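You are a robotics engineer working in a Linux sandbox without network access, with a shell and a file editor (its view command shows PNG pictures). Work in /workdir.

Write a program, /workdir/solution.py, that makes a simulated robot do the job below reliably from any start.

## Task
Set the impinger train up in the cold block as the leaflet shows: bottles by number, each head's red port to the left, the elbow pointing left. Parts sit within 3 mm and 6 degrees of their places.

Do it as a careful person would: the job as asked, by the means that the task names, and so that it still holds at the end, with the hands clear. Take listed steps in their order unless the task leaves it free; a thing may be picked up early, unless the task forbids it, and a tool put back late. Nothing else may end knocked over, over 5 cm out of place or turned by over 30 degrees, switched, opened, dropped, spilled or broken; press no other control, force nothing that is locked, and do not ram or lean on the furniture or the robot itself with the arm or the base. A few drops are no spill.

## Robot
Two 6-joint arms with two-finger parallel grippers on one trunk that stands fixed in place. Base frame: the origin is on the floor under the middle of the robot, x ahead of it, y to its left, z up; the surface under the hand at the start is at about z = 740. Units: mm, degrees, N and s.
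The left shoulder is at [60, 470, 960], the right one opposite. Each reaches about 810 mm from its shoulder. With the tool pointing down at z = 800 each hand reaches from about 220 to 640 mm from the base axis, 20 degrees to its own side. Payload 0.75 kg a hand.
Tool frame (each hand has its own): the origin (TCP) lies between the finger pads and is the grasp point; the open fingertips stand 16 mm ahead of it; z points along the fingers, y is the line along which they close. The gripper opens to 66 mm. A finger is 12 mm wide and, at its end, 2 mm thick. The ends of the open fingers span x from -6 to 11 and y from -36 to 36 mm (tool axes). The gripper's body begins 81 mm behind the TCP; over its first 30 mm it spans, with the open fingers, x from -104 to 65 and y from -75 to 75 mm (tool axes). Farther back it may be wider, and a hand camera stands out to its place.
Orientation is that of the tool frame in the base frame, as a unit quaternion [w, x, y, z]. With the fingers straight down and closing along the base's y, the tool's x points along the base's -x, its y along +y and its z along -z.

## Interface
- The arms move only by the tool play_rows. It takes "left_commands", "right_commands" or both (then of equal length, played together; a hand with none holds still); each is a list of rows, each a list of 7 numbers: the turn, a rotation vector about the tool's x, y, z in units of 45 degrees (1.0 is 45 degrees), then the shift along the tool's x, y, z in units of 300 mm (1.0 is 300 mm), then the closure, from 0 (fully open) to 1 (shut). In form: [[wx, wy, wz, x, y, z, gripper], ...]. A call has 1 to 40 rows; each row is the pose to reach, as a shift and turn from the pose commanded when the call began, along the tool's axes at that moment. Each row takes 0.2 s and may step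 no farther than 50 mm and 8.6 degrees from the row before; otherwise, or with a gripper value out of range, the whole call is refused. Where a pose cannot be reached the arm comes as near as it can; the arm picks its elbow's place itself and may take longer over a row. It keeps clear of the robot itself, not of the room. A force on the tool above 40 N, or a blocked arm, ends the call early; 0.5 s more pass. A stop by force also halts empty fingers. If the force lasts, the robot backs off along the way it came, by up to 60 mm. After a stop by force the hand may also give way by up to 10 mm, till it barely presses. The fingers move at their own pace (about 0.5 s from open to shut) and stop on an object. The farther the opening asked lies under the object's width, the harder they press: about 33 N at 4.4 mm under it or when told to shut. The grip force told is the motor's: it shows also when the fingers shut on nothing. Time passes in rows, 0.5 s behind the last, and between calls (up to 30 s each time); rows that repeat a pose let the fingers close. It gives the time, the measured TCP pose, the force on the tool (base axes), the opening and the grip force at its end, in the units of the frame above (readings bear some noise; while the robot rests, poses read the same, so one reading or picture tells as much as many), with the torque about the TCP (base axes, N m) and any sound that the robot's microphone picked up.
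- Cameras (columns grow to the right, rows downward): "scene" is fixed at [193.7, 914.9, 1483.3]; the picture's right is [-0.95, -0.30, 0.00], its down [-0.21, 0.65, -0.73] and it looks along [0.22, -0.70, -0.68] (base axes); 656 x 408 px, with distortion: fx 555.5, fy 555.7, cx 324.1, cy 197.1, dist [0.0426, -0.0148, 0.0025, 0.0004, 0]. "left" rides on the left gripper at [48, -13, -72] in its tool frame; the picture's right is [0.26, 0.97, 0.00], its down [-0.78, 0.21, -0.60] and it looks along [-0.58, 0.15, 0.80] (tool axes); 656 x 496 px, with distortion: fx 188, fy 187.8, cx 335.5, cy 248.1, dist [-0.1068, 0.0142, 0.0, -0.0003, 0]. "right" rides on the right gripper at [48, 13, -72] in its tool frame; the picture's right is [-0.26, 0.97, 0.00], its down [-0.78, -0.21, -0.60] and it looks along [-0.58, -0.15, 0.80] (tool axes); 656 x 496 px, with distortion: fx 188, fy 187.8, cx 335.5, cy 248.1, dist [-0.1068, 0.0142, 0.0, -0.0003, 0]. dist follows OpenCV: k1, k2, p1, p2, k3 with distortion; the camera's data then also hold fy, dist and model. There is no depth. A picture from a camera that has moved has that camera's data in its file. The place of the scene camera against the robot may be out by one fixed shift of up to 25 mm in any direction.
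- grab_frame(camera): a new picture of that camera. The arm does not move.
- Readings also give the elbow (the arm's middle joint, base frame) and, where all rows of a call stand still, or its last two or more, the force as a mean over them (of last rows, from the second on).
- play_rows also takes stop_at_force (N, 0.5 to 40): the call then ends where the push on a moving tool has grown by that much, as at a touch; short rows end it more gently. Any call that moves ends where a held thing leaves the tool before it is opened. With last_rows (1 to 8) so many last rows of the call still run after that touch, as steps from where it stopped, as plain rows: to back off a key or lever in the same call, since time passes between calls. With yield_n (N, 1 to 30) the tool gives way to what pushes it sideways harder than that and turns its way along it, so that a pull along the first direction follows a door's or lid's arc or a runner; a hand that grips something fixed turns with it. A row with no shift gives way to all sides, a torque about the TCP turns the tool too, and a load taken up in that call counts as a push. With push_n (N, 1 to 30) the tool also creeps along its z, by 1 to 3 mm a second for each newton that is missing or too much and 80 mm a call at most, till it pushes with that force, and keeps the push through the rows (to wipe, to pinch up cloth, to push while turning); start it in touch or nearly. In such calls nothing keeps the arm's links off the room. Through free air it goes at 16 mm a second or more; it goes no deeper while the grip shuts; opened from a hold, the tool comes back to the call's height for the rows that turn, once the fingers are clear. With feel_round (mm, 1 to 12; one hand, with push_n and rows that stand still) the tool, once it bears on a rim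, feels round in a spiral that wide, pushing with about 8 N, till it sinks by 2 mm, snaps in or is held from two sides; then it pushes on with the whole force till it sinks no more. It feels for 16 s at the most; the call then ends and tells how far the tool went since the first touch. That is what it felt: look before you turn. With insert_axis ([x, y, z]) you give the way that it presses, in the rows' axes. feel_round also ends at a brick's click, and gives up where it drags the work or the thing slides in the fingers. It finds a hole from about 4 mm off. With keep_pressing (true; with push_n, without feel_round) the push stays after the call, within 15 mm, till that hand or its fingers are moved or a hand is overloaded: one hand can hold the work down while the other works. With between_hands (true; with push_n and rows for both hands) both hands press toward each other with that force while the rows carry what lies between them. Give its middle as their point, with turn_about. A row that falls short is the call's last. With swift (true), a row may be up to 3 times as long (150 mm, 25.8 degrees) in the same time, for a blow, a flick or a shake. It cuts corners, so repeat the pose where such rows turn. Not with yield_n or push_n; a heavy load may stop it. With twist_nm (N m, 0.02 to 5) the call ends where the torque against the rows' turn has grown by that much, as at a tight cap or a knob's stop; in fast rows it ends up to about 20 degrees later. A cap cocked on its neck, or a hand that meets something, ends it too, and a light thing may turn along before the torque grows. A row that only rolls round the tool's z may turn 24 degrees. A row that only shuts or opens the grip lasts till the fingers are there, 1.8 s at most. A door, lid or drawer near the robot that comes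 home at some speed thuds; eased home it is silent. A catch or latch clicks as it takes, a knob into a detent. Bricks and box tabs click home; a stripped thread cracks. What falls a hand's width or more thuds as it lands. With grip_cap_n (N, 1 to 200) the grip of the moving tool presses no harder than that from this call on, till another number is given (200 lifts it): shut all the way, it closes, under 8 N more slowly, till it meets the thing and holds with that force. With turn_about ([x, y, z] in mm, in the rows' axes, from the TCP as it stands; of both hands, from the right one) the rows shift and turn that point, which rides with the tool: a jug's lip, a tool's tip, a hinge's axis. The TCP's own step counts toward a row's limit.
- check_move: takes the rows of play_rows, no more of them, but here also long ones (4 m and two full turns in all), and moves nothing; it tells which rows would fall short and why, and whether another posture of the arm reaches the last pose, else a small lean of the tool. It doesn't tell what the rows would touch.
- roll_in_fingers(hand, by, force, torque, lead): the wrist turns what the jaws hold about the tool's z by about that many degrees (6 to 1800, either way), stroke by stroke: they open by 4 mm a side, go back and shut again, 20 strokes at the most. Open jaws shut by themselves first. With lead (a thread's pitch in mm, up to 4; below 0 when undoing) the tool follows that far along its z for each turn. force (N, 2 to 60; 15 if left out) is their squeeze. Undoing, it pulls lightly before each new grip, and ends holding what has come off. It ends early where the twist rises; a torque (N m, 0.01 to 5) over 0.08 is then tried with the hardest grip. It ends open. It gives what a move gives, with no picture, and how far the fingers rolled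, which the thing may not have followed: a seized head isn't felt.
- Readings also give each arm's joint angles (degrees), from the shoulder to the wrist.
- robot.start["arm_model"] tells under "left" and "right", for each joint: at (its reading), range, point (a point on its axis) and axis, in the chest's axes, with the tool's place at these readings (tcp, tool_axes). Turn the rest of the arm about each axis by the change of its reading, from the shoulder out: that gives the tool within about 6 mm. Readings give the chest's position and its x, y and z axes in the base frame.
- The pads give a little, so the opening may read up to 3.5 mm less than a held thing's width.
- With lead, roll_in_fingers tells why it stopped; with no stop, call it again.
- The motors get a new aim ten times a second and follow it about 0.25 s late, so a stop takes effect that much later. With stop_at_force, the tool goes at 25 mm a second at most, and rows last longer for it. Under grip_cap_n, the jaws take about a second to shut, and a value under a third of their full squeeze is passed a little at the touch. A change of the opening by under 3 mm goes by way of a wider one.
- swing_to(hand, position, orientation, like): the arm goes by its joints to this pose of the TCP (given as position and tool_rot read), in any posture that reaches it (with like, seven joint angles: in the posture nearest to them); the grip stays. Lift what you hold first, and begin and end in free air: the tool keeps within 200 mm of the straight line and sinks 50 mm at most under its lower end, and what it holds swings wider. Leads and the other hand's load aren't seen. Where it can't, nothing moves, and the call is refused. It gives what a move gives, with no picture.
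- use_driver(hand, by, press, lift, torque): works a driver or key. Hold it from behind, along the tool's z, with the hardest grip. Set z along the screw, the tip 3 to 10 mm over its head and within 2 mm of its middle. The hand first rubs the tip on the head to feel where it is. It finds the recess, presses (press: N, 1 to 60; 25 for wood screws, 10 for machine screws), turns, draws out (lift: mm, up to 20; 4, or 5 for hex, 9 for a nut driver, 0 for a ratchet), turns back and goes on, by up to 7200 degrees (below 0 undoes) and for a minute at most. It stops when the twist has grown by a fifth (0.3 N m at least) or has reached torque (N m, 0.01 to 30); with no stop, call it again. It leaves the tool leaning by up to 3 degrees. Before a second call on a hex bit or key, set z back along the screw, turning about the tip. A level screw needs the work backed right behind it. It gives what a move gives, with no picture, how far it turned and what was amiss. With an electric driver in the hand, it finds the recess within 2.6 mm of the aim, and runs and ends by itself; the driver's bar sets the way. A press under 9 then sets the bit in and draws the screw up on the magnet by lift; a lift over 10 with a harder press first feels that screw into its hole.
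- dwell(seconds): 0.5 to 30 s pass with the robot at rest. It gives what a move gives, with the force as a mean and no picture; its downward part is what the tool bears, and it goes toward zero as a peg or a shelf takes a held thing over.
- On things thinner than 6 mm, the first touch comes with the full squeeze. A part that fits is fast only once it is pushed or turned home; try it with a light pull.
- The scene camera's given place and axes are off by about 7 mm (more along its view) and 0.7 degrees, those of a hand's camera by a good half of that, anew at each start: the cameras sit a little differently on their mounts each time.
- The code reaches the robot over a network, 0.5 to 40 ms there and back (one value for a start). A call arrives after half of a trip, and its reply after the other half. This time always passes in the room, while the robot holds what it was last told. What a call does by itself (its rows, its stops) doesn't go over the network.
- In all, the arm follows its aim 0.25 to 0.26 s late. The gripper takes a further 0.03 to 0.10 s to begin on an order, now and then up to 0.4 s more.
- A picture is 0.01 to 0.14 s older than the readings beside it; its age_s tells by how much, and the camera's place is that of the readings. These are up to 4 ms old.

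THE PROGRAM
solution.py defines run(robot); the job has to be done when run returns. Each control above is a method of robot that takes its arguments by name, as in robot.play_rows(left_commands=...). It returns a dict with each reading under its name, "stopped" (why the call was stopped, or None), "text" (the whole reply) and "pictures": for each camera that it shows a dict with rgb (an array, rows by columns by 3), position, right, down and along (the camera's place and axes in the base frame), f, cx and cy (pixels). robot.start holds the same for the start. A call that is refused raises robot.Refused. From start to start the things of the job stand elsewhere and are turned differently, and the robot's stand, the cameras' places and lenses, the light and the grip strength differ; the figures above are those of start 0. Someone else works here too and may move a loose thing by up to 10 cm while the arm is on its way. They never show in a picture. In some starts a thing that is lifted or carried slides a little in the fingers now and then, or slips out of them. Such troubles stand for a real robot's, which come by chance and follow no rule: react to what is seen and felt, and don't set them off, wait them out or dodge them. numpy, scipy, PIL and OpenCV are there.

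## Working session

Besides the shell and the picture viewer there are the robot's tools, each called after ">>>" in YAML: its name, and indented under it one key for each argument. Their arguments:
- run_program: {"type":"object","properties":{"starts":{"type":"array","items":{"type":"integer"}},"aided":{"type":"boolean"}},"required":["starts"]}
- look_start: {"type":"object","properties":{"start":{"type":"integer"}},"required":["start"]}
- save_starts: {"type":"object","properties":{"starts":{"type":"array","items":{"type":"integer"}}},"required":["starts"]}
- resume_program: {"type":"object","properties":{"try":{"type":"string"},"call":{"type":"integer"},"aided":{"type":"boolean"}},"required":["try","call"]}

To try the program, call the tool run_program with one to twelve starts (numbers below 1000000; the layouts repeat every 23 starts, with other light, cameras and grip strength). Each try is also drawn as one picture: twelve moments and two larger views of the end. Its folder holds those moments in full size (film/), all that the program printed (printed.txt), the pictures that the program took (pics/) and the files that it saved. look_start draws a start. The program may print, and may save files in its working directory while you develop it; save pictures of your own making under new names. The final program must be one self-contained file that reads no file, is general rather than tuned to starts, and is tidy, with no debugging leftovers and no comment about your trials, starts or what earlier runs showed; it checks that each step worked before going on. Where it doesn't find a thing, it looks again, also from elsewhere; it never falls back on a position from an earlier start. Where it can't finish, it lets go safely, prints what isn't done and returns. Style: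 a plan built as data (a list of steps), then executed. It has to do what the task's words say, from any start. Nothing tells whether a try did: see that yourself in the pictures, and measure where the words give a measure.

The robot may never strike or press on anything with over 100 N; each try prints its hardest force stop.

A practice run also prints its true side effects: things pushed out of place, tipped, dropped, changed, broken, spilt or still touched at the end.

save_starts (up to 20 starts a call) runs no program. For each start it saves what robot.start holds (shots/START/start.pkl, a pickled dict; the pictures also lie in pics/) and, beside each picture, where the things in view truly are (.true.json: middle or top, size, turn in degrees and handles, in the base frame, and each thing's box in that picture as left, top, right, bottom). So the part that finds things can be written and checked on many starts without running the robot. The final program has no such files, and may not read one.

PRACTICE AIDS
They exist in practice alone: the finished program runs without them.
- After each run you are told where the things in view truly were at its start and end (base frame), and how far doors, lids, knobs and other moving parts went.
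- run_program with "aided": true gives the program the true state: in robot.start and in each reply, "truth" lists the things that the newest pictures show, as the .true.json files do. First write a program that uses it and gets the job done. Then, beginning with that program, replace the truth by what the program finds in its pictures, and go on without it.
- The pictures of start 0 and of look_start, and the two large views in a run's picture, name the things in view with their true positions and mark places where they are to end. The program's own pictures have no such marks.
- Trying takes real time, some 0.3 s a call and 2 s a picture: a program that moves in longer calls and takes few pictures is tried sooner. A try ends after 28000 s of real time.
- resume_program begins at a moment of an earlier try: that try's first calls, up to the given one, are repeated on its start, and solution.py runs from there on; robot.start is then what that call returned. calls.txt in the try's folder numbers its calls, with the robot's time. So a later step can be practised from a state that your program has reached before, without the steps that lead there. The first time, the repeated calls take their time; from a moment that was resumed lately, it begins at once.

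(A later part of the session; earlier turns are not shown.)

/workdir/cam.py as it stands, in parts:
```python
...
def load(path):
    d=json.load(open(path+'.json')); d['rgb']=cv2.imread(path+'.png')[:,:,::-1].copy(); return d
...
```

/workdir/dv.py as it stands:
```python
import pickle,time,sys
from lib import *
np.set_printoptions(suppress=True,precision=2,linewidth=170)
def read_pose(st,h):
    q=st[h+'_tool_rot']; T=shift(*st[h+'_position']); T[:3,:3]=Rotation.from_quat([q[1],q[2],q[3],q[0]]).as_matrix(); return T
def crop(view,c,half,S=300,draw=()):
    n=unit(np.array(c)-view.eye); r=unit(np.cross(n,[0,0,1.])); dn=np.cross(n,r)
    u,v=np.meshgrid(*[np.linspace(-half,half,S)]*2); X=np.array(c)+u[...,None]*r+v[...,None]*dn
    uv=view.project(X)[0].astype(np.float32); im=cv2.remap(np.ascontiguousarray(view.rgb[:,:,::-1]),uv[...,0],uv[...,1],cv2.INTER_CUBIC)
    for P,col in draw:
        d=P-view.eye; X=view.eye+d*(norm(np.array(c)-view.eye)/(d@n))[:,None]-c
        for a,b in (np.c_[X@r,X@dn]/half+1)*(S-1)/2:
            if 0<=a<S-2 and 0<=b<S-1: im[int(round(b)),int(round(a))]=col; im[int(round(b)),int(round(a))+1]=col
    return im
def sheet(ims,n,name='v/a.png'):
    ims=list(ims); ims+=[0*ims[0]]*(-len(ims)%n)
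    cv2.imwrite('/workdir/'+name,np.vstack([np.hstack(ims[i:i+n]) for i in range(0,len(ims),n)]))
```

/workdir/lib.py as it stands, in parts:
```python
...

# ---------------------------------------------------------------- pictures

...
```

>>> run_program:
  starts: [0,2,4,5,7,8,9,13,14,15,19,22]

```text
start 0: the program ran to its end; ended at 45 s after 28 calls; force stops 0; side effects: none; picture: runs/011_start0/film.png
truly, at the start (base frame, mm): cold block middle [512.0, 228.0, 763.0], turned -99.0 degrees; red impinger bottle middle [336.0, 455.0, 790.0], turned -123.0 degrees; yellow impinger bottle middle [466.0, 435.0, 790.0], turned -124.0 degrees; green impinger bottle middle [338.0, 361.0, 790.0], turned -171.0 degrees; purple impinger bottle middle [505.0, 575.0, 790.0], turned -113.0 degrees; impinger head middle [357.0, 22.0, 756.0], turned -106.0 degrees; impinger head middle [420.0, -29.0, 804.0], turned -87.0 degrees; impinger head middle [494.0, -25.0, 804.0], turned -87.0 degrees; impinger head middle [609.0, 82.0, 756.0], turned -77.0 degrees; bridge tube middle [369.0, -253.0, 765.0], turned 153.0 degrees; bridge tube middle [531.0, -173.0, 773.0], turned -90.0 degrees; bridge tube middle [634.0, -307.0, 765.0], turned 158.0 degrees; inlet elbow middle [300.0, -191.0, 759.0], turned 34.0 degrees; drying tube middle [528.0, -273.0, 780.0], turned 135.0 degrees; ice pack middle [354.0, 227.0, 777.0], turned 127.0 degrees; ice pack middle [556.0, 477.0, 777.0], turned -142.0 degrees
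truly, at the end (base frame, mm): cold block middle [512.0, 228.0, 763.0], turned -99.0 degrees; red impinger bottle middle [336.0, 455.0, 790.0], turned -123.0 degrees; yellow impinger bottle middle [466.0, 435.0, 790.0], turned -124.0 degrees; green impinger bottle middle [338.0, 361.0, 790.0], turned -171.0 degrees; purple impinger bottle middle [505.0, 575.0, 790.0], turned -113.0 degrees; impinger head middle [357.0, 22.0, 756.0], turned -106.0 degrees; impinger head middle [420.0, -29.0, 804.0], turned -87.0 degrees; impinger head middle [494.0, -25.0, 804.0], turned -87.0 degrees; impinger head middle [609.0, 82.0, 756.0], turned -77.0 degrees; bridge tube middle [369.0, -253.0, 765.0], turned 153.0 degrees; bridge tube middle [531.0, -173.0, 773.0], turned -90.0 degrees; bridge tube middle [634.0, -307.0, 765.0], turned 158.0 degrees; inlet elbow middle [300.0, -191.0, 759.0], turned 34.0 degrees; drying tube middle [528.0, -273.0, 780.0], turned 135.0 degrees; ice pack middle [354.0, 227.0, 777.0], turned 127.0 degrees; ice pack middle [556.0, 477.0, 777.0], turned -142.0 degrees
44.5

start 2: the program ran to its end; ended at 45 s after 28 calls; force stops 0; side effects: none; picture: runs/011_start2/film.png
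truly, at the start (base frame, mm): cold block middle [455.0, 115.0, 763.0], turned -90.0 degrees; red impinger bottle middle [277.0, 315.0, 790.0], turned 21.0 degrees; yellow impinger bottle middle [476.0, 331.0, 790.0], turned -41.0 degrees; green impinger bottle middle [314.0, 145.0, 790.0], turned -156.0 degrees; purple impinger bottle middle [405.0, 449.0, 790.0], turned -24.0 degrees; impinger head middle [323.0, 17.0, 756.0], turned -37.0 degrees; impinger head middle [408.0, -107.0, 804.0], turned -86.0 degrees; impinger head middle [482.0, -101.0, 804.0], turned -86.0 degrees; impinger head middle [569.0, -4.0, 756.0], turned 69.0 degrees; bridge tube middle [396.0, -223.0, 773.0], turned -147.0 degrees; bridge tube middle [574.0, -221.0, 773.0], turned -93.0 degrees; bridge tube middle [540.0, -346.0, 765.0], turned -113.0 degrees; inlet elbow middle [330.0, -143.0, 750.0], turned -126.0 degrees; drying tube middle [627.0, -177.0, 780.0], turned -39.0 degrees; ice pack middle [591.0, 413.0, 777.0], turned 39.0 degrees; ice pack middle [560.0, 282.0, 777.0], turned 107.0 degrees
truly, at the end (base frame, mm): cold block middle [455.0, 115.0, 763.0], turned -90.0 degrees; red impinger bottle middle [277.0, 315.0, 790.0], turned 21.0 degrees; yellow impinger bottle middle [476.0, 331.0, 790.0], turned -41.0 degrees; green impinger bottle middle [314.0, 145.0, 790.0], turned -156.0 degrees; purple impinger bottle middle [405.0, 449.0, 790.0], turned -24.0 degrees; impinger head middle [323.0, 17.0, 756.0], turned -37.0 degrees; impinger head middle [408.0, -107.0, 804.0], turned -86.0 degrees; impinger head middle [482.0, -101.0, 804.0], turned -86.0 degrees; bridge tube middle [396.0, -223.0, 773.0], turned -147.0 degrees; bridge tube middle [574.0, -221.0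, 773.0], turned -93.0 degrees; bridge tube middle [540.0, -346.0, 765.0], turned -113.0 degrees; inlet elbow middle [330.0, -143.0, 750.0], turned -126.0 degrees; ice pack middle [591.0, 413.0, 777.0], turned 39.0 degrees; ice pack middle [560.0, 282.0, 777.0], turned 107.0 degrees
45.3

start 4: the program ran to its end; ended at 45 s after 28 calls; force stops 0; side effects: none; picture: runs/011_start4/film.png
truly, at the start (base frame, mm): cold block middle [505.0, 65.0, 763.0], turned -90.0 degrees; red impinger bottle middle [286.0, 237.0, 790.0], turned -31.0 degrees; yellow impinger bottle middle [456.0, 279.0, 790.0], turned -9.0 degrees; green impinger bottle middle [370.0, 183.0, 790.0], turned 19.0 degrees; purple impinger bottle middle [571.0, 465.0, 790.0], turned -142.0 degrees; impinger head middle [297.0, -148.0, 756.0], turned -31.0 degrees; impinger head middle [402.0, -76.0, 754.0], turned 5.0 degrees; impinger head middle [510.0, -160.0, 804.0], turned -90.0 degrees; impinger head middle [638.0, -106.0, 756.0], turned -130.0 degrees; bridge tube middle [322.0, 67.0, 765.0], turned 39.0 degrees; bridge tube middle [621.0, -363.0, 765.0], turned 172.0 degrees; bridge tube middle [581.0, -193.0, 752.0], turned 10.0 degrees; inlet elbow middle [374.0, -368.0, 759.0], turned 13.0 degrees; drying tube middle [724.0, -155.0, 780.0], turned 99.0 degrees; ice pack middle [596.0, 366.0, 777.0], turned 4.0 degrees; ice pack middle [657.0, 182.0, 777.0], turned 108.0 degrees
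truly, at the end (base frame, mm): cold block middle [505.0, 65.0, 763.0], turned -90.0 degrees; red impinger bottle middle [286.0, 237.0, 790.0], turned -31.0 degrees; yellow impinger bottle middle [456.0, 279.0, 790.0], turned -9.0 degrees; green impinger bottle middle [370.0, 183.0, 790.0], turned 19.0 degrees; purple impinger bottle middle [571.0, 465.0, 790.0], turned -142.0 degrees; impinger head middle [297.0, -148.0, 756.0], turned -31.0 degrees; impinger head middle [402.0, -76.0, 754.0], turned 5.0 degrees; impinger head middle [510.0, -160.0, 804.0], turned -90.0 degrees; bridge tube middle [322.0, 67.0, 765.0], turned 39.0 degrees; bridge tube middle [581.0, -193.0, 752.0], turned 10.0 degrees; inlet elbow middle [374.0, -368.0, 759.0], turned 13.0 degrees; ice pack middle [596.0, 366.0, 777.0], turned 4.0 degrees; ice pack middle [657.0, 182.0, 777.0], turned 108.0 degrees
44.8

start 5: the program ran to its end; ended at 45 s after 28 calls; force stops 0; side effects: none; picture: runs/011_start5/film.png
truly, at the start (base frame, mm): cold block middle [495.0, 120.0, 763.0], turned -33.0 degrees; red impinger bottle middle [351.0, 469.0, 790.0], turned -179.0 degrees; yellow impinger bottle middle [484.0, 347.0, 790.0], turned -31.0 degrees; green impinger bottle middle [345.0, 307.0, 790.0], turned -52.0 degrees; purple impinger bottle middle [575.0, 347.0, 790.0], turned -61.0 degrees; impinger head middle [288.0, -118.0, 756.0], turned 6.0 degrees; impinger head middle [418.0, -63.0, 758.0], turned -158.0 degrees; impinger head middle [561.0, -80.0, 761.0], turned -60.0 degrees; impinger head middle [609.0, -63.0, 758.0], turned 130.0 degrees; bridge tube middle [718.0, -282.0, 765.0], turned -68.0 degrees; bridge tube middle [532.0, -292.0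, 765.0], turned 1.0 degrees; bridge tube middle [376.0, -230.0, 773.0], turned 58.0 degrees; inlet elbow middle [294.0, -315.0, 759.0], turned -53.0 degrees; drying tube middle [628.0, -350.0, 780.0], turned 125.0 degrees; ice pack middle [597.0, 485.0, 777.0], turned -173.0 degrees; ice pack middle [642.0, 342.0, 777.0], turned -87.0 degrees
truly, at the end (base frame, mm): cold block middle [495.0, 120.0, 763.0], turned -33.0 degrees; red impinger bottle middle [351.0, 469.0, 790.0], turned -179.0 degrees; yellow impinger bottle middle [484.0, 347.0, 790.0], turned -31.0 degrees; green impinger bottle middle [345.0, 307.0, 790.0], turned -52.0 degrees; purple impinger bottle middle [575.0, 347.0, 790.0], turned -61.0 degrees; impinger head middle [288.0, -118.0, 756.0], turned 6.0 degrees; impinger head middle [418.0, -63.0, 758.0], turned -158.0 degrees; impinger head middle [561.0, -80.0, 761.0], turned -60.0 degrees; impinger head middle [609.0, -63.0, 758.0], turned 130.0 degrees; bridge tube middle [718.0, -282.0, 765.0], turned -68.0 degrees; bridge tube middle [532.0, -292.0, 765.0], turned 1.0 degrees; bridge tube middle [376.0, -230.0, 773.0], turned 58.0 degrees; inlet elbow middle [294.0, -315.0, 759.0], turned -53.0 degrees; drying tube middle [628.0, -350.0, 780.0], turned 125.0 degrees; ice pack middle [597.0, 485.0, 777.0], turned -173.0 degrees; ice pack middle [642.0, 342.0, 777.0], turned -87.0 degrees
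44.7

start 7: the program ran to its end; ended at 45 s after 28 calls; force stops 0; side effects: none; picture: runs/011_start7/film.png
truly, at the start (base frame, mm): cold block middle [478.0, 155.0, 763.0], turned -85.0 degrees; red impinger bottle middle [285.0, 488.0, 790.0], turned 122.0 degrees; yellow impinger bottle middle [353.0, 366.0, 790.0], turned -159.0 degrees; green impinger bottle middle [280.0, 370.0, 790.0], turned -168.0 degrees; purple impinger bottle middle [510.0, 544.0, 790.0], turned 99.0 degrees; impinger head middle [364.0, -12.0, 758.0], turned 180.0 degrees; impinger head middle [389.0, -69.0, 804.0], turned -92.0 degrees; impinger head middle [463.0, -72.0, 804.0], turned -92.0 degrees; impinger head middle [537.0, -74.0, 804.0], turned -92.0 degrees; bridge tube middle [495.0, -304.0, 765.0], turned -163.0 degrees; bridge tube middle [482.0, -242.0, 765.0], turned 144.0 degrees; bridge tube middle [284.0, 49.0, 765.0], turned 51.0 degrees; inlet elbow middle [275.0, -277.0, 747.0], turned 87.0 degrees; drying tube middle [391.0, -181.0, 788.0], turned 3.0 degrees; ice pack middle [329.0, 227.0, 777.0], turned 100.0 degrees; ice pack middle [555.0, 430.0, 777.0], turned -95.0 degrees
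truly, at the end (base frame, mm): cold block middle [478.0, 155.0, 763.0], turned -85.0 degrees; red impinger bottle middle [285.0, 488.0, 790.0], turned 122.0 degrees; yellow impinger bottle middle [353.0, 366.0, 790.0], turned -159.0 degrees; green impinger bottle middle [280.0, 370.0, 790.0], turned -168.0 degrees; purple impinger bottle middle [510.0, 544.0, 790.0], turned 99.0 degrees; impinger head middle [364.0, -12.0, 758.0], turned 180.0 degrees; impinger head middle [389.0, -69.0, 804.0], turned -92.0 degrees; impinger head middle [463.0, -72.0, 804.0], turned -92.0 degrees; impinger head middle [537.0, -74.0, 804.0], turned -92.0 degrees; bridge tube middle [495.0, -304.0, 765.0], turned -163.0 degrees; bridge tube middle [482.0, -242.0, 765.0], turned 144.0 degrees; bridge tube middle [284.0, 49.0, 765.0], turned 51.0 degrees; inlet elbow middle [275.0, -277.0, 747.0], turned 87.0 degrees; drying tube middle [391.0, -181.0, 788.0], turned 3.0 degrees; ice pack middle [329.0, 227.0, 777.0], turned 100.0 degrees; ice pack middle [555.0, 430.0, 777.0], turned -95.0 degrees
45.0

start 8: the program ran to its end; ended at 44 s after 28 calls; force stops 0; side effects: none; picture: runs/011_start8/film.png
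truly, at the start (base frame, mm): cold block middle [504.0, 12.0, 763.0], turned -82.0 degrees; red impinger bottle middle [355.0, 432.0, 790.0], turned 98.0 degrees; yellow impinger bottle middle [381.0, 207.0, 790.0], turned -85.0 degrees; green impinger bottle middle [340.0, 313.0, 790.0], turned -10.0 degrees; purple impinger bottle middle [437.0, 295.0, 790.0], turned 110.0 degrees; impinger head middle [340.0, -162.0, 756.0], turned 138.0 degrees; impinger head middle [439.0, -229.0, 804.0], turned -90.0 degrees; impinger head middle [513.0, -229.0, 804.0], turned -90.0 degrees; impinger head middle [587.0, -229.0, 804.0], turned -90.0 degrees; bridge tube middle [664.0, -335.0, 770.0], turned 156.0 degrees; bridge tube middle [622.0, -400.0, 765.0], turned -25.0 degrees; bridge tube middle [691.0, -120.0, 765.0], turned 87.0 degrees; inlet elbow middle [283.0, -256.0, 759.0], turned -53.0 degrees; drying tube middle [553.0, -428.0, 780.0], turned -137.0 degrees; ice pack middle [532.0, 248.0, 777.0], turned -76.0 degrees; ice pack middle [627.0, 379.0, 777.0], turned 90.0 degrees
truly, at the end (base frame, mm): cold block middle [504.0, 12.0, 763.0], turned -82.0 degrees; red impinger bottle middle [355.0, 432.0, 790.0], turned 98.0 degrees; yellow impinger bottle middle [381.0, 207.0, 790.0], turned -85.0 degrees; green impinger bottle middle [340.0, 313.0, 790.0], turned -10.0 degrees; purple impinger bottle middle [437.0, 295.0, 790.0], turned 110.0 degrees; impinger head middle [340.0, -162.0, 756.0], turned 138.0 degrees; impinger head middle [439.0, -229.0, 804.0], turned -90.0 degrees; impinger head middle [513.0, -229.0, 804.0], turned -90.0 degrees; impinger head middle [587.0, -229.0, 804.0], turned -90.0 degrees; bridge tube middle [664.0, -335.0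, 770.0], turned 156.0 degrees; bridge tube middle [622.0, -400.0, 765.0], turned -25.0 degrees; bridge tube middle [691.0, -120.0, 765.0], turned 87.0 degrees; inlet elbow middle [283.0, -256.0, 759.0], turned -53.0 degrees; drying tube middle [553.0, -428.0, 780.0], turned -137.0 degrees; ice pack middle [532.0, 248.0, 777.0], turned -76.0 degrees; ice pack middle [627.0, 379.0, 777.0], turned 90.0 degrees
44.3

start 9: the program ran to its end; ended at 44 s after 28 calls; force stops 0; side effects: none; picture: runs/011_start9/film.png
truly, at the start (base frame, mm): cold block middle [566.0, -54.0, 763.0], turned -82.0 degrees; red impinger bottle middle [420.0, 275.0, 790.0], turned -28.0 degrees; yellow impinger bottle middle [433.0, 100.0, 790.0], turned 22.0 degrees; green impinger bottle middle [395.0, 185.0, 790.0], turned -162.0 degrees; purple impinger bottle middle [561.0, 354.0, 790.0], turned 32.0 degrees; impinger head middle [383.0, -147.0, 756.0], turned -5.0 degrees; impinger head middle [473.0, -270.0, 804.0], turned -91.0 degrees; impinger head middle [547.0, -272.0, 804.0], turned -91.0 degrees; impinger head middle [621.0, -274.0, 804.0], turned -91.0 degrees; bridge tube middle [519.0, -469.0, 765.0], turned -97.0 degrees; bridge tube middle [567.0, -377.0, 773.0], turned -158.0 degrees; bridge tube middle [742.0, -460.0, 765.0], turned -29.0 degrees; inlet elbow middle [331.0, -335.0, 746.0], turned -23.0 degrees; drying tube middle [693.0, -204.0, 780.0], turned -171.0 degrees; ice pack middle [395.0, 9.0, 777.0], turned 54.0 degrees; ice pack middle [570.0, 230.0, 777.0], turned -60.0 degrees
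truly, at the end (base frame, mm): cold block middle [566.0, -54.0, 763.0], turned -82.0 degrees; red impinger bottle middle [420.0, 275.0, 790.0], turned -28.0 degrees; yellow impinger bottle middle [433.0, 100.0, 790.0], turned 22.0 degrees; green impinger bottle middle [395.0, 185.0, 790.0], turned -162.0 degrees; purple impinger bottle middle [561.0, 354.0, 790.0], turned 32.0 degrees; impinger head middle [383.0, -147.0, 756.0], turned -5.0 degrees; impinger head middle [473.0, -270.0, 804.0], turned -91.0 degrees; impinger head middle [547.0, -272.0, 804.0], turned -91.0 degrees; impinger head middle [621.0, -274.0, 804.0], turned -91.0 degrees; bridge tube middle [519.0, -469.0, 765.0], turned -97.0 degrees; bridge tube middle [567.0, -377.0, 773.0], turned -158.0 degrees; bridge tube middle [742.0, -460.0, 765.0], turned -29.0 degrees; inlet elbow middle [331.0, -335.0, 746.0], turned -23.0 degrees; drying tube middle [693.0, -204.0, 780.0], turned -171.0 degrees; ice pack middle [395.0, 9.0, 777.0], turned 54.0 degrees; ice pack middle [570.0, 230.0, 777.0], turned -60.0 degrees
44.1

start 13: the program ran to its end; ended at 45 s after 28 calls; force stops 0; side effects: none; picture: runs/011_start13/film.png
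truly, at the start (base frame, mm): cold block middle [539.0, 131.0, 763.0], turned 102.0 degrees; red impinger bottle middle [317.0, 401.0, 790.0], turned -81.0 degrees; yellow impinger bottle middle [339.0, 157.0, 790.0], turned -83.0 degrees; green impinger bottle middle [386.0, 362.0, 790.0], turned -95.0 degrees; purple impinger bottle middle [399.0, 259.0, 790.0], turned -72.0 degrees; impinger head middle [336.0, 29.0, 759.0], turned 158.0 degrees; impinger head middle [439.0, -85.0, 804.0], turned -88.0 degrees; impinger head middle [513.0, -82.0, 804.0], turned -88.0 degrees; impinger head middle [587.0, -79.0, 804.0], turned -88.0 degrees; bridge tube middle [398.0, 67.0, 765.0], turned 92.0 degrees; bridge tube middle [318.0, -351.0, 765.0], turned 57.0 degrees; bridge tube middle [433.0, -249.0, 770.0], turned 106.0 degrees; inlet elbow middle [372.0, -337.0, 759.0], turned -61.0 degrees; drying tube middle [517.0, -176.0, 788.0], turned -5.0 degrees; ice pack middle [474.0, 583.0, 777.0], turned 35.0 degrees; ice pack middle [637.0, 370.0, 777.0], turned 36.0 degrees
truly, at the end (base frame, mm): cold block middle [539.0, 131.0, 763.0], turned 102.0 degrees; red impinger bottle middle [317.0, 401.0, 790.0], turned -81.0 degrees; yellow impinger bottle middle [339.0, 157.0, 790.0], turned -83.0 degrees; green impinger bottle middle [386.0, 362.0, 790.0], turned -95.0 degrees; purple impinger bottle middle [399.0, 259.0, 790.0], turned -72.0 degrees; impinger head middle [336.0, 29.0, 759.0], turned 158.0 degrees; impinger head middle [439.0, -85.0, 804.0], turned -88.0 degrees; impinger head middle [513.0, -82.0, 804.0], turned -88.0 degrees; impinger head middle [587.0, -79.0, 804.0], turned -88.0 degrees; bridge tube middle [398.0, 67.0, 765.0], turned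 92.0 degrees; bridge tube middle [318.0, -351.0, 765.0], turned 57.0 degrees; bridge tube middle [433.0, -249.0, 770.0], turned 106.0 degrees; inlet elbow middle [372.0, -337.0, 759.0], turned -61.0 degrees; drying tube middle [517.0, -176.0, 788.0], turned -5.0 degrees; ice pack middle [474.0, 583.0, 777.0], turned 35.0 degrees; ice pack middle [637.0, 370.0, 777.0], turned 36.0 degrees
45.2

start 14: the program ran to its end; ended at 45 s after 28 calls; force stops 0; side effects: none; picture: runs/011_start14/film.png
truly, at the start (base frame, mm): cold block middle [505.0, -35.0, 763.0], turned -90.0 degrees; red impinger bottle middle [304.0, 217.0, 790.0], turned 55.0 degrees; yellow impinger bottle middle [393.0, 162.0, 790.0], turned 122.0 degrees; green impinger bottle middle [387.0, 31.0, 790.0], turned -114.0 degrees; purple impinger bottle middle [513.0, 241.0, 790.0], turned -69.0 degrees; impinger head middle [362.0, -260.0, 804.0], turned -90.0 degrees; impinger head middle [409.0, -176.0, 756.0], turned -172.0 degrees; impinger head middle [510.0, -260.0, 804.0], turned -90.0 degrees; impinger head middle [651.0, -189.0, 763.0], turned -73.0 degrees; bridge tube middle [746.0, -308.0, 765.0], turned -99.0 degrees; bridge tube middle [306.0, -123.0, 765.0], turned 94.0 degrees; bridge tube middle [724.0, -400.0, 765.0], turned -65.0 degrees; inlet elbow middle [289.0, -406.0, 759.0], turned -13.0 degrees; drying tube middle [485.0, -311.0, 754.0], turned 173.0 degrees; ice pack middle [655.0, -61.0, 777.0], turned 78.0 degrees; ice pack middle [608.0, 364.0, 777.0], turned 116.0 degrees
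truly, at the end (base frame, mm): cold block middle [505.0, -35.0, 763.0], turned -90.0 degrees; red impinger bottle middle [304.0, 217.0, 790.0], turned 55.0 degrees; yellow impinger bottle middle [393.0, 162.0, 790.0], turned 122.0 degrees; green impinger bottle middle [387.0, 31.0, 790.0], turned -114.0 degrees; purple impinger bottle middle [513.0, 241.0, 790.0], turned -69.0 degrees; impinger head middle [362.0, -260.0, 804.0], turned -90.0 degrees; impinger head middle [409.0, -176.0, 756.0], turned -172.0 degrees; impinger head middle [510.0, -260.0, 804.0], turned -90.0 degrees; impinger head middle [651.0, -189.0, 763.0], turned -73.0 degrees; bridge tube middle [746.0, -308.0, 765.0], turned -99.0 degrees; bridge tube middle [306.0, -123.0, 765.0], turned 94.0 degrees; bridge tube middle [724.0, -400.0, 765.0], turned -65.0 degrees; inlet elbow middle [289.0, -406.0, 759.0], turned -13.0 degrees; drying tube middle [485.0, -311.0, 754.0], turned 173.0 degrees; ice pack middle [655.0, -61.0, 777.0], turned 78.0 degrees; ice pack middle [608.0, 364.0, 777.0], turned 116.0 degrees
45.1

start 15: the program ran to its end; ended at 45 s after 28 calls; force stops 0; side effects: none; picture: runs/011_start15/film.png
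truly, at the start (base frame, mm): cold block middle [514.0, 58.0, 763.0], turned -98.0 degrees; red impinger bottle middle [335.0, 410.0, 790.0], turned 69.0 degrees; yellow impinger bottle middle [388.0, 305.0, 790.0], turned -35.0 degrees; green impinger bottle middle [330.0, 168.0, 790.0], turned 55.0 degrees; purple impinger bottle middle [553.0, 406.0, 790.0], turned 70.0 degrees; impinger head middle [380.0, -98.0, 758.0], turned 160.0 degrees; impinger head middle [436.0, -160.0, 804.0], turned -90.0 degrees; impinger head middle [510.0, -160.0, 804.0], turned -90.0 degrees; impinger head middle [584.0, -160.0, 804.0], turned -90.0 degrees; bridge tube middle [469.0, -375.0, 765.0], turned 120.0 degrees; bridge tube middle [296.0, -86.0, 765.0], turned -123.0 degrees; bridge tube middle [609.0, -375.0, 765.0], turned -80.0 degrees; inlet elbow middle [282.0, -376.0, 747.0], turned 41.0 degrees; drying tube middle [769.0, -306.0, 780.0], turned 9.0 degrees; ice pack middle [569.0, 311.0, 777.0], turned -114.0 degrees; ice pack middle [673.0, 382.0, 777.0], turned -160.0 degrees
truly, at the end (base frame, mm): cold block middle [514.0, 58.0, 763.0], turned -98.0 degrees; red impinger bottle middle [335.0, 410.0, 790.0], turned 69.0 degrees; yellow impinger bottle middle [388.0, 305.0, 790.0], turned -35.0 degrees; green impinger bottle middle [330.0, 168.0, 790.0], turned 55.0 degrees; purple impinger bottle middle [553.0, 406.0, 790.0], turned 70.0 degrees; impinger head middle [380.0, -98.0, 758.0], turned 160.0 degrees; impinger head middle [436.0, -160.0, 804.0], turned -90.0 degrees; impinger head middle [510.0, -160.0, 804.0], turned -90.0 degrees; impinger head middle [584.0, -160.0, 804.0], turned -90.0 degrees; bridge tube middle [469.0, -375.0, 765.0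], turned 120.0 degrees; bridge tube middle [296.0, -86.0, 765.0], turned -123.0 degrees; bridge tube middle [609.0, -375.0, 765.0], turned -80.0 degrees; inlet elbow middle [282.0, -376.0, 747.0], turned 41.0 degrees; drying tube middle [769.0, -306.0, 780.0], turned 9.0 degrees; ice pack middle [569.0, 311.0, 777.0], turned -114.0 degrees; ice pack middle [673.0, 382.0, 777.0], turned -160.0 degrees
45.0

start 19: the program ran to its end; ended at 44 s after 28 calls; force stops 0; side effects: none; picture: runs/011_start19/film.png
truly, at the start (base frame, mm): cold block middle [505.0, -35.0, 763.0], turned -90.0 degrees; red impinger bottle middle [362.0, 351.0, 790.0], turned -109.0 degrees; yellow impinger bottle middle [584.0, 225.0, 790.0], turned -108.0 degrees; green impinger bottle middle [349.0, 92.0, 790.0], turned 61.0 degrees; purple impinger bottle middle [391.0, 230.0, 790.0], turned -167.0 degrees; impinger head middle [362.0, -193.0, 756.0], turned -119.0 degrees; impinger head middle [393.0, -126.0, 756.0], turned 165.0 degrees; impinger head middle [510.0, -260.0, 805.0], turned -90.0 degrees; impinger head middle [627.0, -206.0, 756.0], turned -83.0 degrees; bridge tube middle [708.0, -416.0, 765.0], turned -127.0 degrees; bridge tube middle [383.0, -490.0, 765.0], turned -143.0 degrees; bridge tube middle [413.0, -419.0, 770.0], turned 67.0 degrees; inlet elbow middle [325.0, -326.0, 767.0], turned -87.0 degrees; drying tube middle [759.0, -326.0, 780.0], turned 66.0 degrees; ice pack middle [354.0, -12.0, 777.0], turned 27.0 degrees; ice pack middle [469.0, 343.0, 777.0], turned -146.0 degrees
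truly, at the end (base frame, mm): cold block middle [505.0, -35.0, 763.0], turned -90.0 degrees; red impinger bottle middle [362.0, 351.0, 790.0], turned -109.0 degrees; yellow impinger bottle middle [584.0, 225.0, 790.0], turned -108.0 degrees; green impinger bottle middle [349.0, 92.0, 790.0], turned 61.0 degrees; purple impinger bottle middle [391.0, 230.0, 790.0], turned -167.0 degrees; impinger head middle [362.0, -193.0, 756.0], turned -119.0 degrees; impinger head middle [393.0, -126.0, 756.0], turned 165.0 degrees; impinger head middle [510.0, -260.0, 805.0], turned -90.0 degrees; impinger head middle [627.0, -206.0, 756.0], turned -83.0 degrees; bridge tube middle [708.0, -416.0, 765.0], turned -127.0 degrees; bridge tube middle [383.0, -490.0, 765.0], turned -143.0 degrees; bridge tube middle [413.0, -419.0, 770.0], turned 67.0 degrees; inlet elbow middle [325.0, -326.0, 767.0], turned -87.0 degrees; drying tube middle [759.0, -326.0, 780.0], turned 66.0 degrees; ice pack middle [354.0, -12.0, 777.0], turned 27.0 degrees; ice pack middle [469.0, 343.0, 777.0], turned -146.0 degrees
44.0

start 22: the program ran to its end; ended at 45 s after 28 calls; force stops 0; side effects: none; picture: runs/011_start22/film.png
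truly, at the start (base frame, mm): cold block middle [489.0, -35.0, 763.0], turned -90.0 degrees; red impinger bottle middle [345.0, 364.0, 790.0], turned -68.0 degrees; yellow impinger bottle middle [384.0, 251.0, 790.0], turned 70.0 degrees; green impinger bottle middle [410.0, 180.0, 790.0], turned -88.0 degrees; purple impinger bottle middle [496.0, 348.0, 790.0], turned 28.0 degrees; impinger head middle [329.0, -149.0, 756.0], turned -63.0 degrees; impinger head middle [439.0, -265.0, 804.0], turned -88.0 degrees; impinger head middle [513.0, -262.0, 804.0], turned -88.0 degrees; impinger head middle [651.0, -257.0, 756.0], turned 177.0 degrees; bridge tube middle [618.0, -162.0, 765.0], turned 99.0 degrees; bridge tube middle [591.0, -374.0, 773.0], turned -43.0 degrees; bridge tube middle [555.0, -456.0, 770.0], turned -128.0 degrees; inlet elbow middle [314.0, -331.0, 759.0], turned 173.0 degrees; drying tube middle [723.0, -392.0, 780.0], turned 171.0 degrees; ice pack middle [351.0, 52.0, 777.0], turned 178.0 degrees; ice pack middle [562.0, 249.0, 777.0], turned -102.0 degrees
truly, at the end (base frame, mm): cold block middle [489.0, -35.0, 763.0], turned -90.0 degrees; red impinger bottle middle [345.0, 364.0, 790.0], turned -68.0 degrees; yellow impinger bottle middle [384.0, 251.0, 790.0], turned 70.0 degrees; green impinger bottle middle [410.0, 180.0, 790.0], turned -88.0 degrees; purple impinger bottle middle [496.0, 348.0, 790.0], turned 28.0 degrees; impinger head middle [329.0, -149.0, 756.0], turned -63.0 degrees; impinger head middle [439.0, -265.0, 804.0], turned -88.0 degrees; impinger head middle [513.0, -262.0, 804.0], turned -88.0 degrees; impinger head middle [651.0, -257.0, 756.0], turned 177.0 degrees; bridge tube middle [618.0, -162.0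, 765.0], turned 99.0 degrees; bridge tube middle [591.0, -374.0, 773.0], turned -43.0 degrees; bridge tube middle [555.0, -456.0, 770.0], turned -128.0 degrees; inlet elbow middle [314.0, -331.0, 759.0], turned 173.0 degrees; drying tube middle [723.0, -392.0, 780.0], turned 171.0 degrees; ice pack middle [351.0, 52.0, 777.0], turned 178.0 degrees; ice pack middle [562.0, 249.0, 777.0], turned -102.0 degrees
44.9
```

```bash
cd /workdir; ls runs/011_start4/pics | grep png | tr '\n' ' '; cat >> dv.py <<'E'
import glob,os
class Replay:
    """plays a recorded run back, whatever the arguments"""
    class Refused(Exception): pass
    def __init__(s,folder):
        s.log=pickle.load(open(folder+'/log.pkl','rb')); s.folder=folder; s.i=0
        s.files=sorted(glob.glob(folder+'/pics/*.png'),key=lambda f:int(os.path.basename(f).split('_')[0])); s.index={}
        n=0; nums=sorted({int(os.path.basename(f).split('_')[0]) for f in s.files})
        for i,(name,k,r) in enumerate(s.log):
            if r.get('pictures'): s.index[i]=nums[n] if n<len(nums) else None; n+=1
        s.start=s.reply(0)
    def reply(s,i):
        r=dict(s.log[i][2])
        if 'refused' in r: raise s.Refused(r['refused'])
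        r['pictures']={c:dict(p,rgb=cv2.imread('%s/pics/%03d_%s.png'%(s.folder,s.index[i],c))[:,:,::-1].copy()) for c,p in r['pictures'].items()}
        return r
    def __getattr__(s,name):
        def call(**k):
            s.i+=1
            if s.i>=len(s.log) or s.log[s.i][0]!=name: raise SystemExit('replay diverged at %d: %s'%(s.i,name))
            return s.reply(s.i)
        return call
E
python - <<'E'
from dv import *
R=Replay('runs/011_start4')
ims=[cv2.resize(list(R.reply(i)['pictures'].values())[0]['rgb'][:400,:,::-1][::-1,::-1],None,fx=.72,fy=.72,interpolation=cv2.INTER_AREA) for i in R.index if i]
sheet(ims,4)
E
```

```text
000_left.png 000_right.png 000_scene.png 005_left.png 007_left.png 010_left.png 012_left.png 015_left.png 017_left.png 021_right.png 023_right.png 026_right.png 028_right.png 031_right.png 033_right.png 
```

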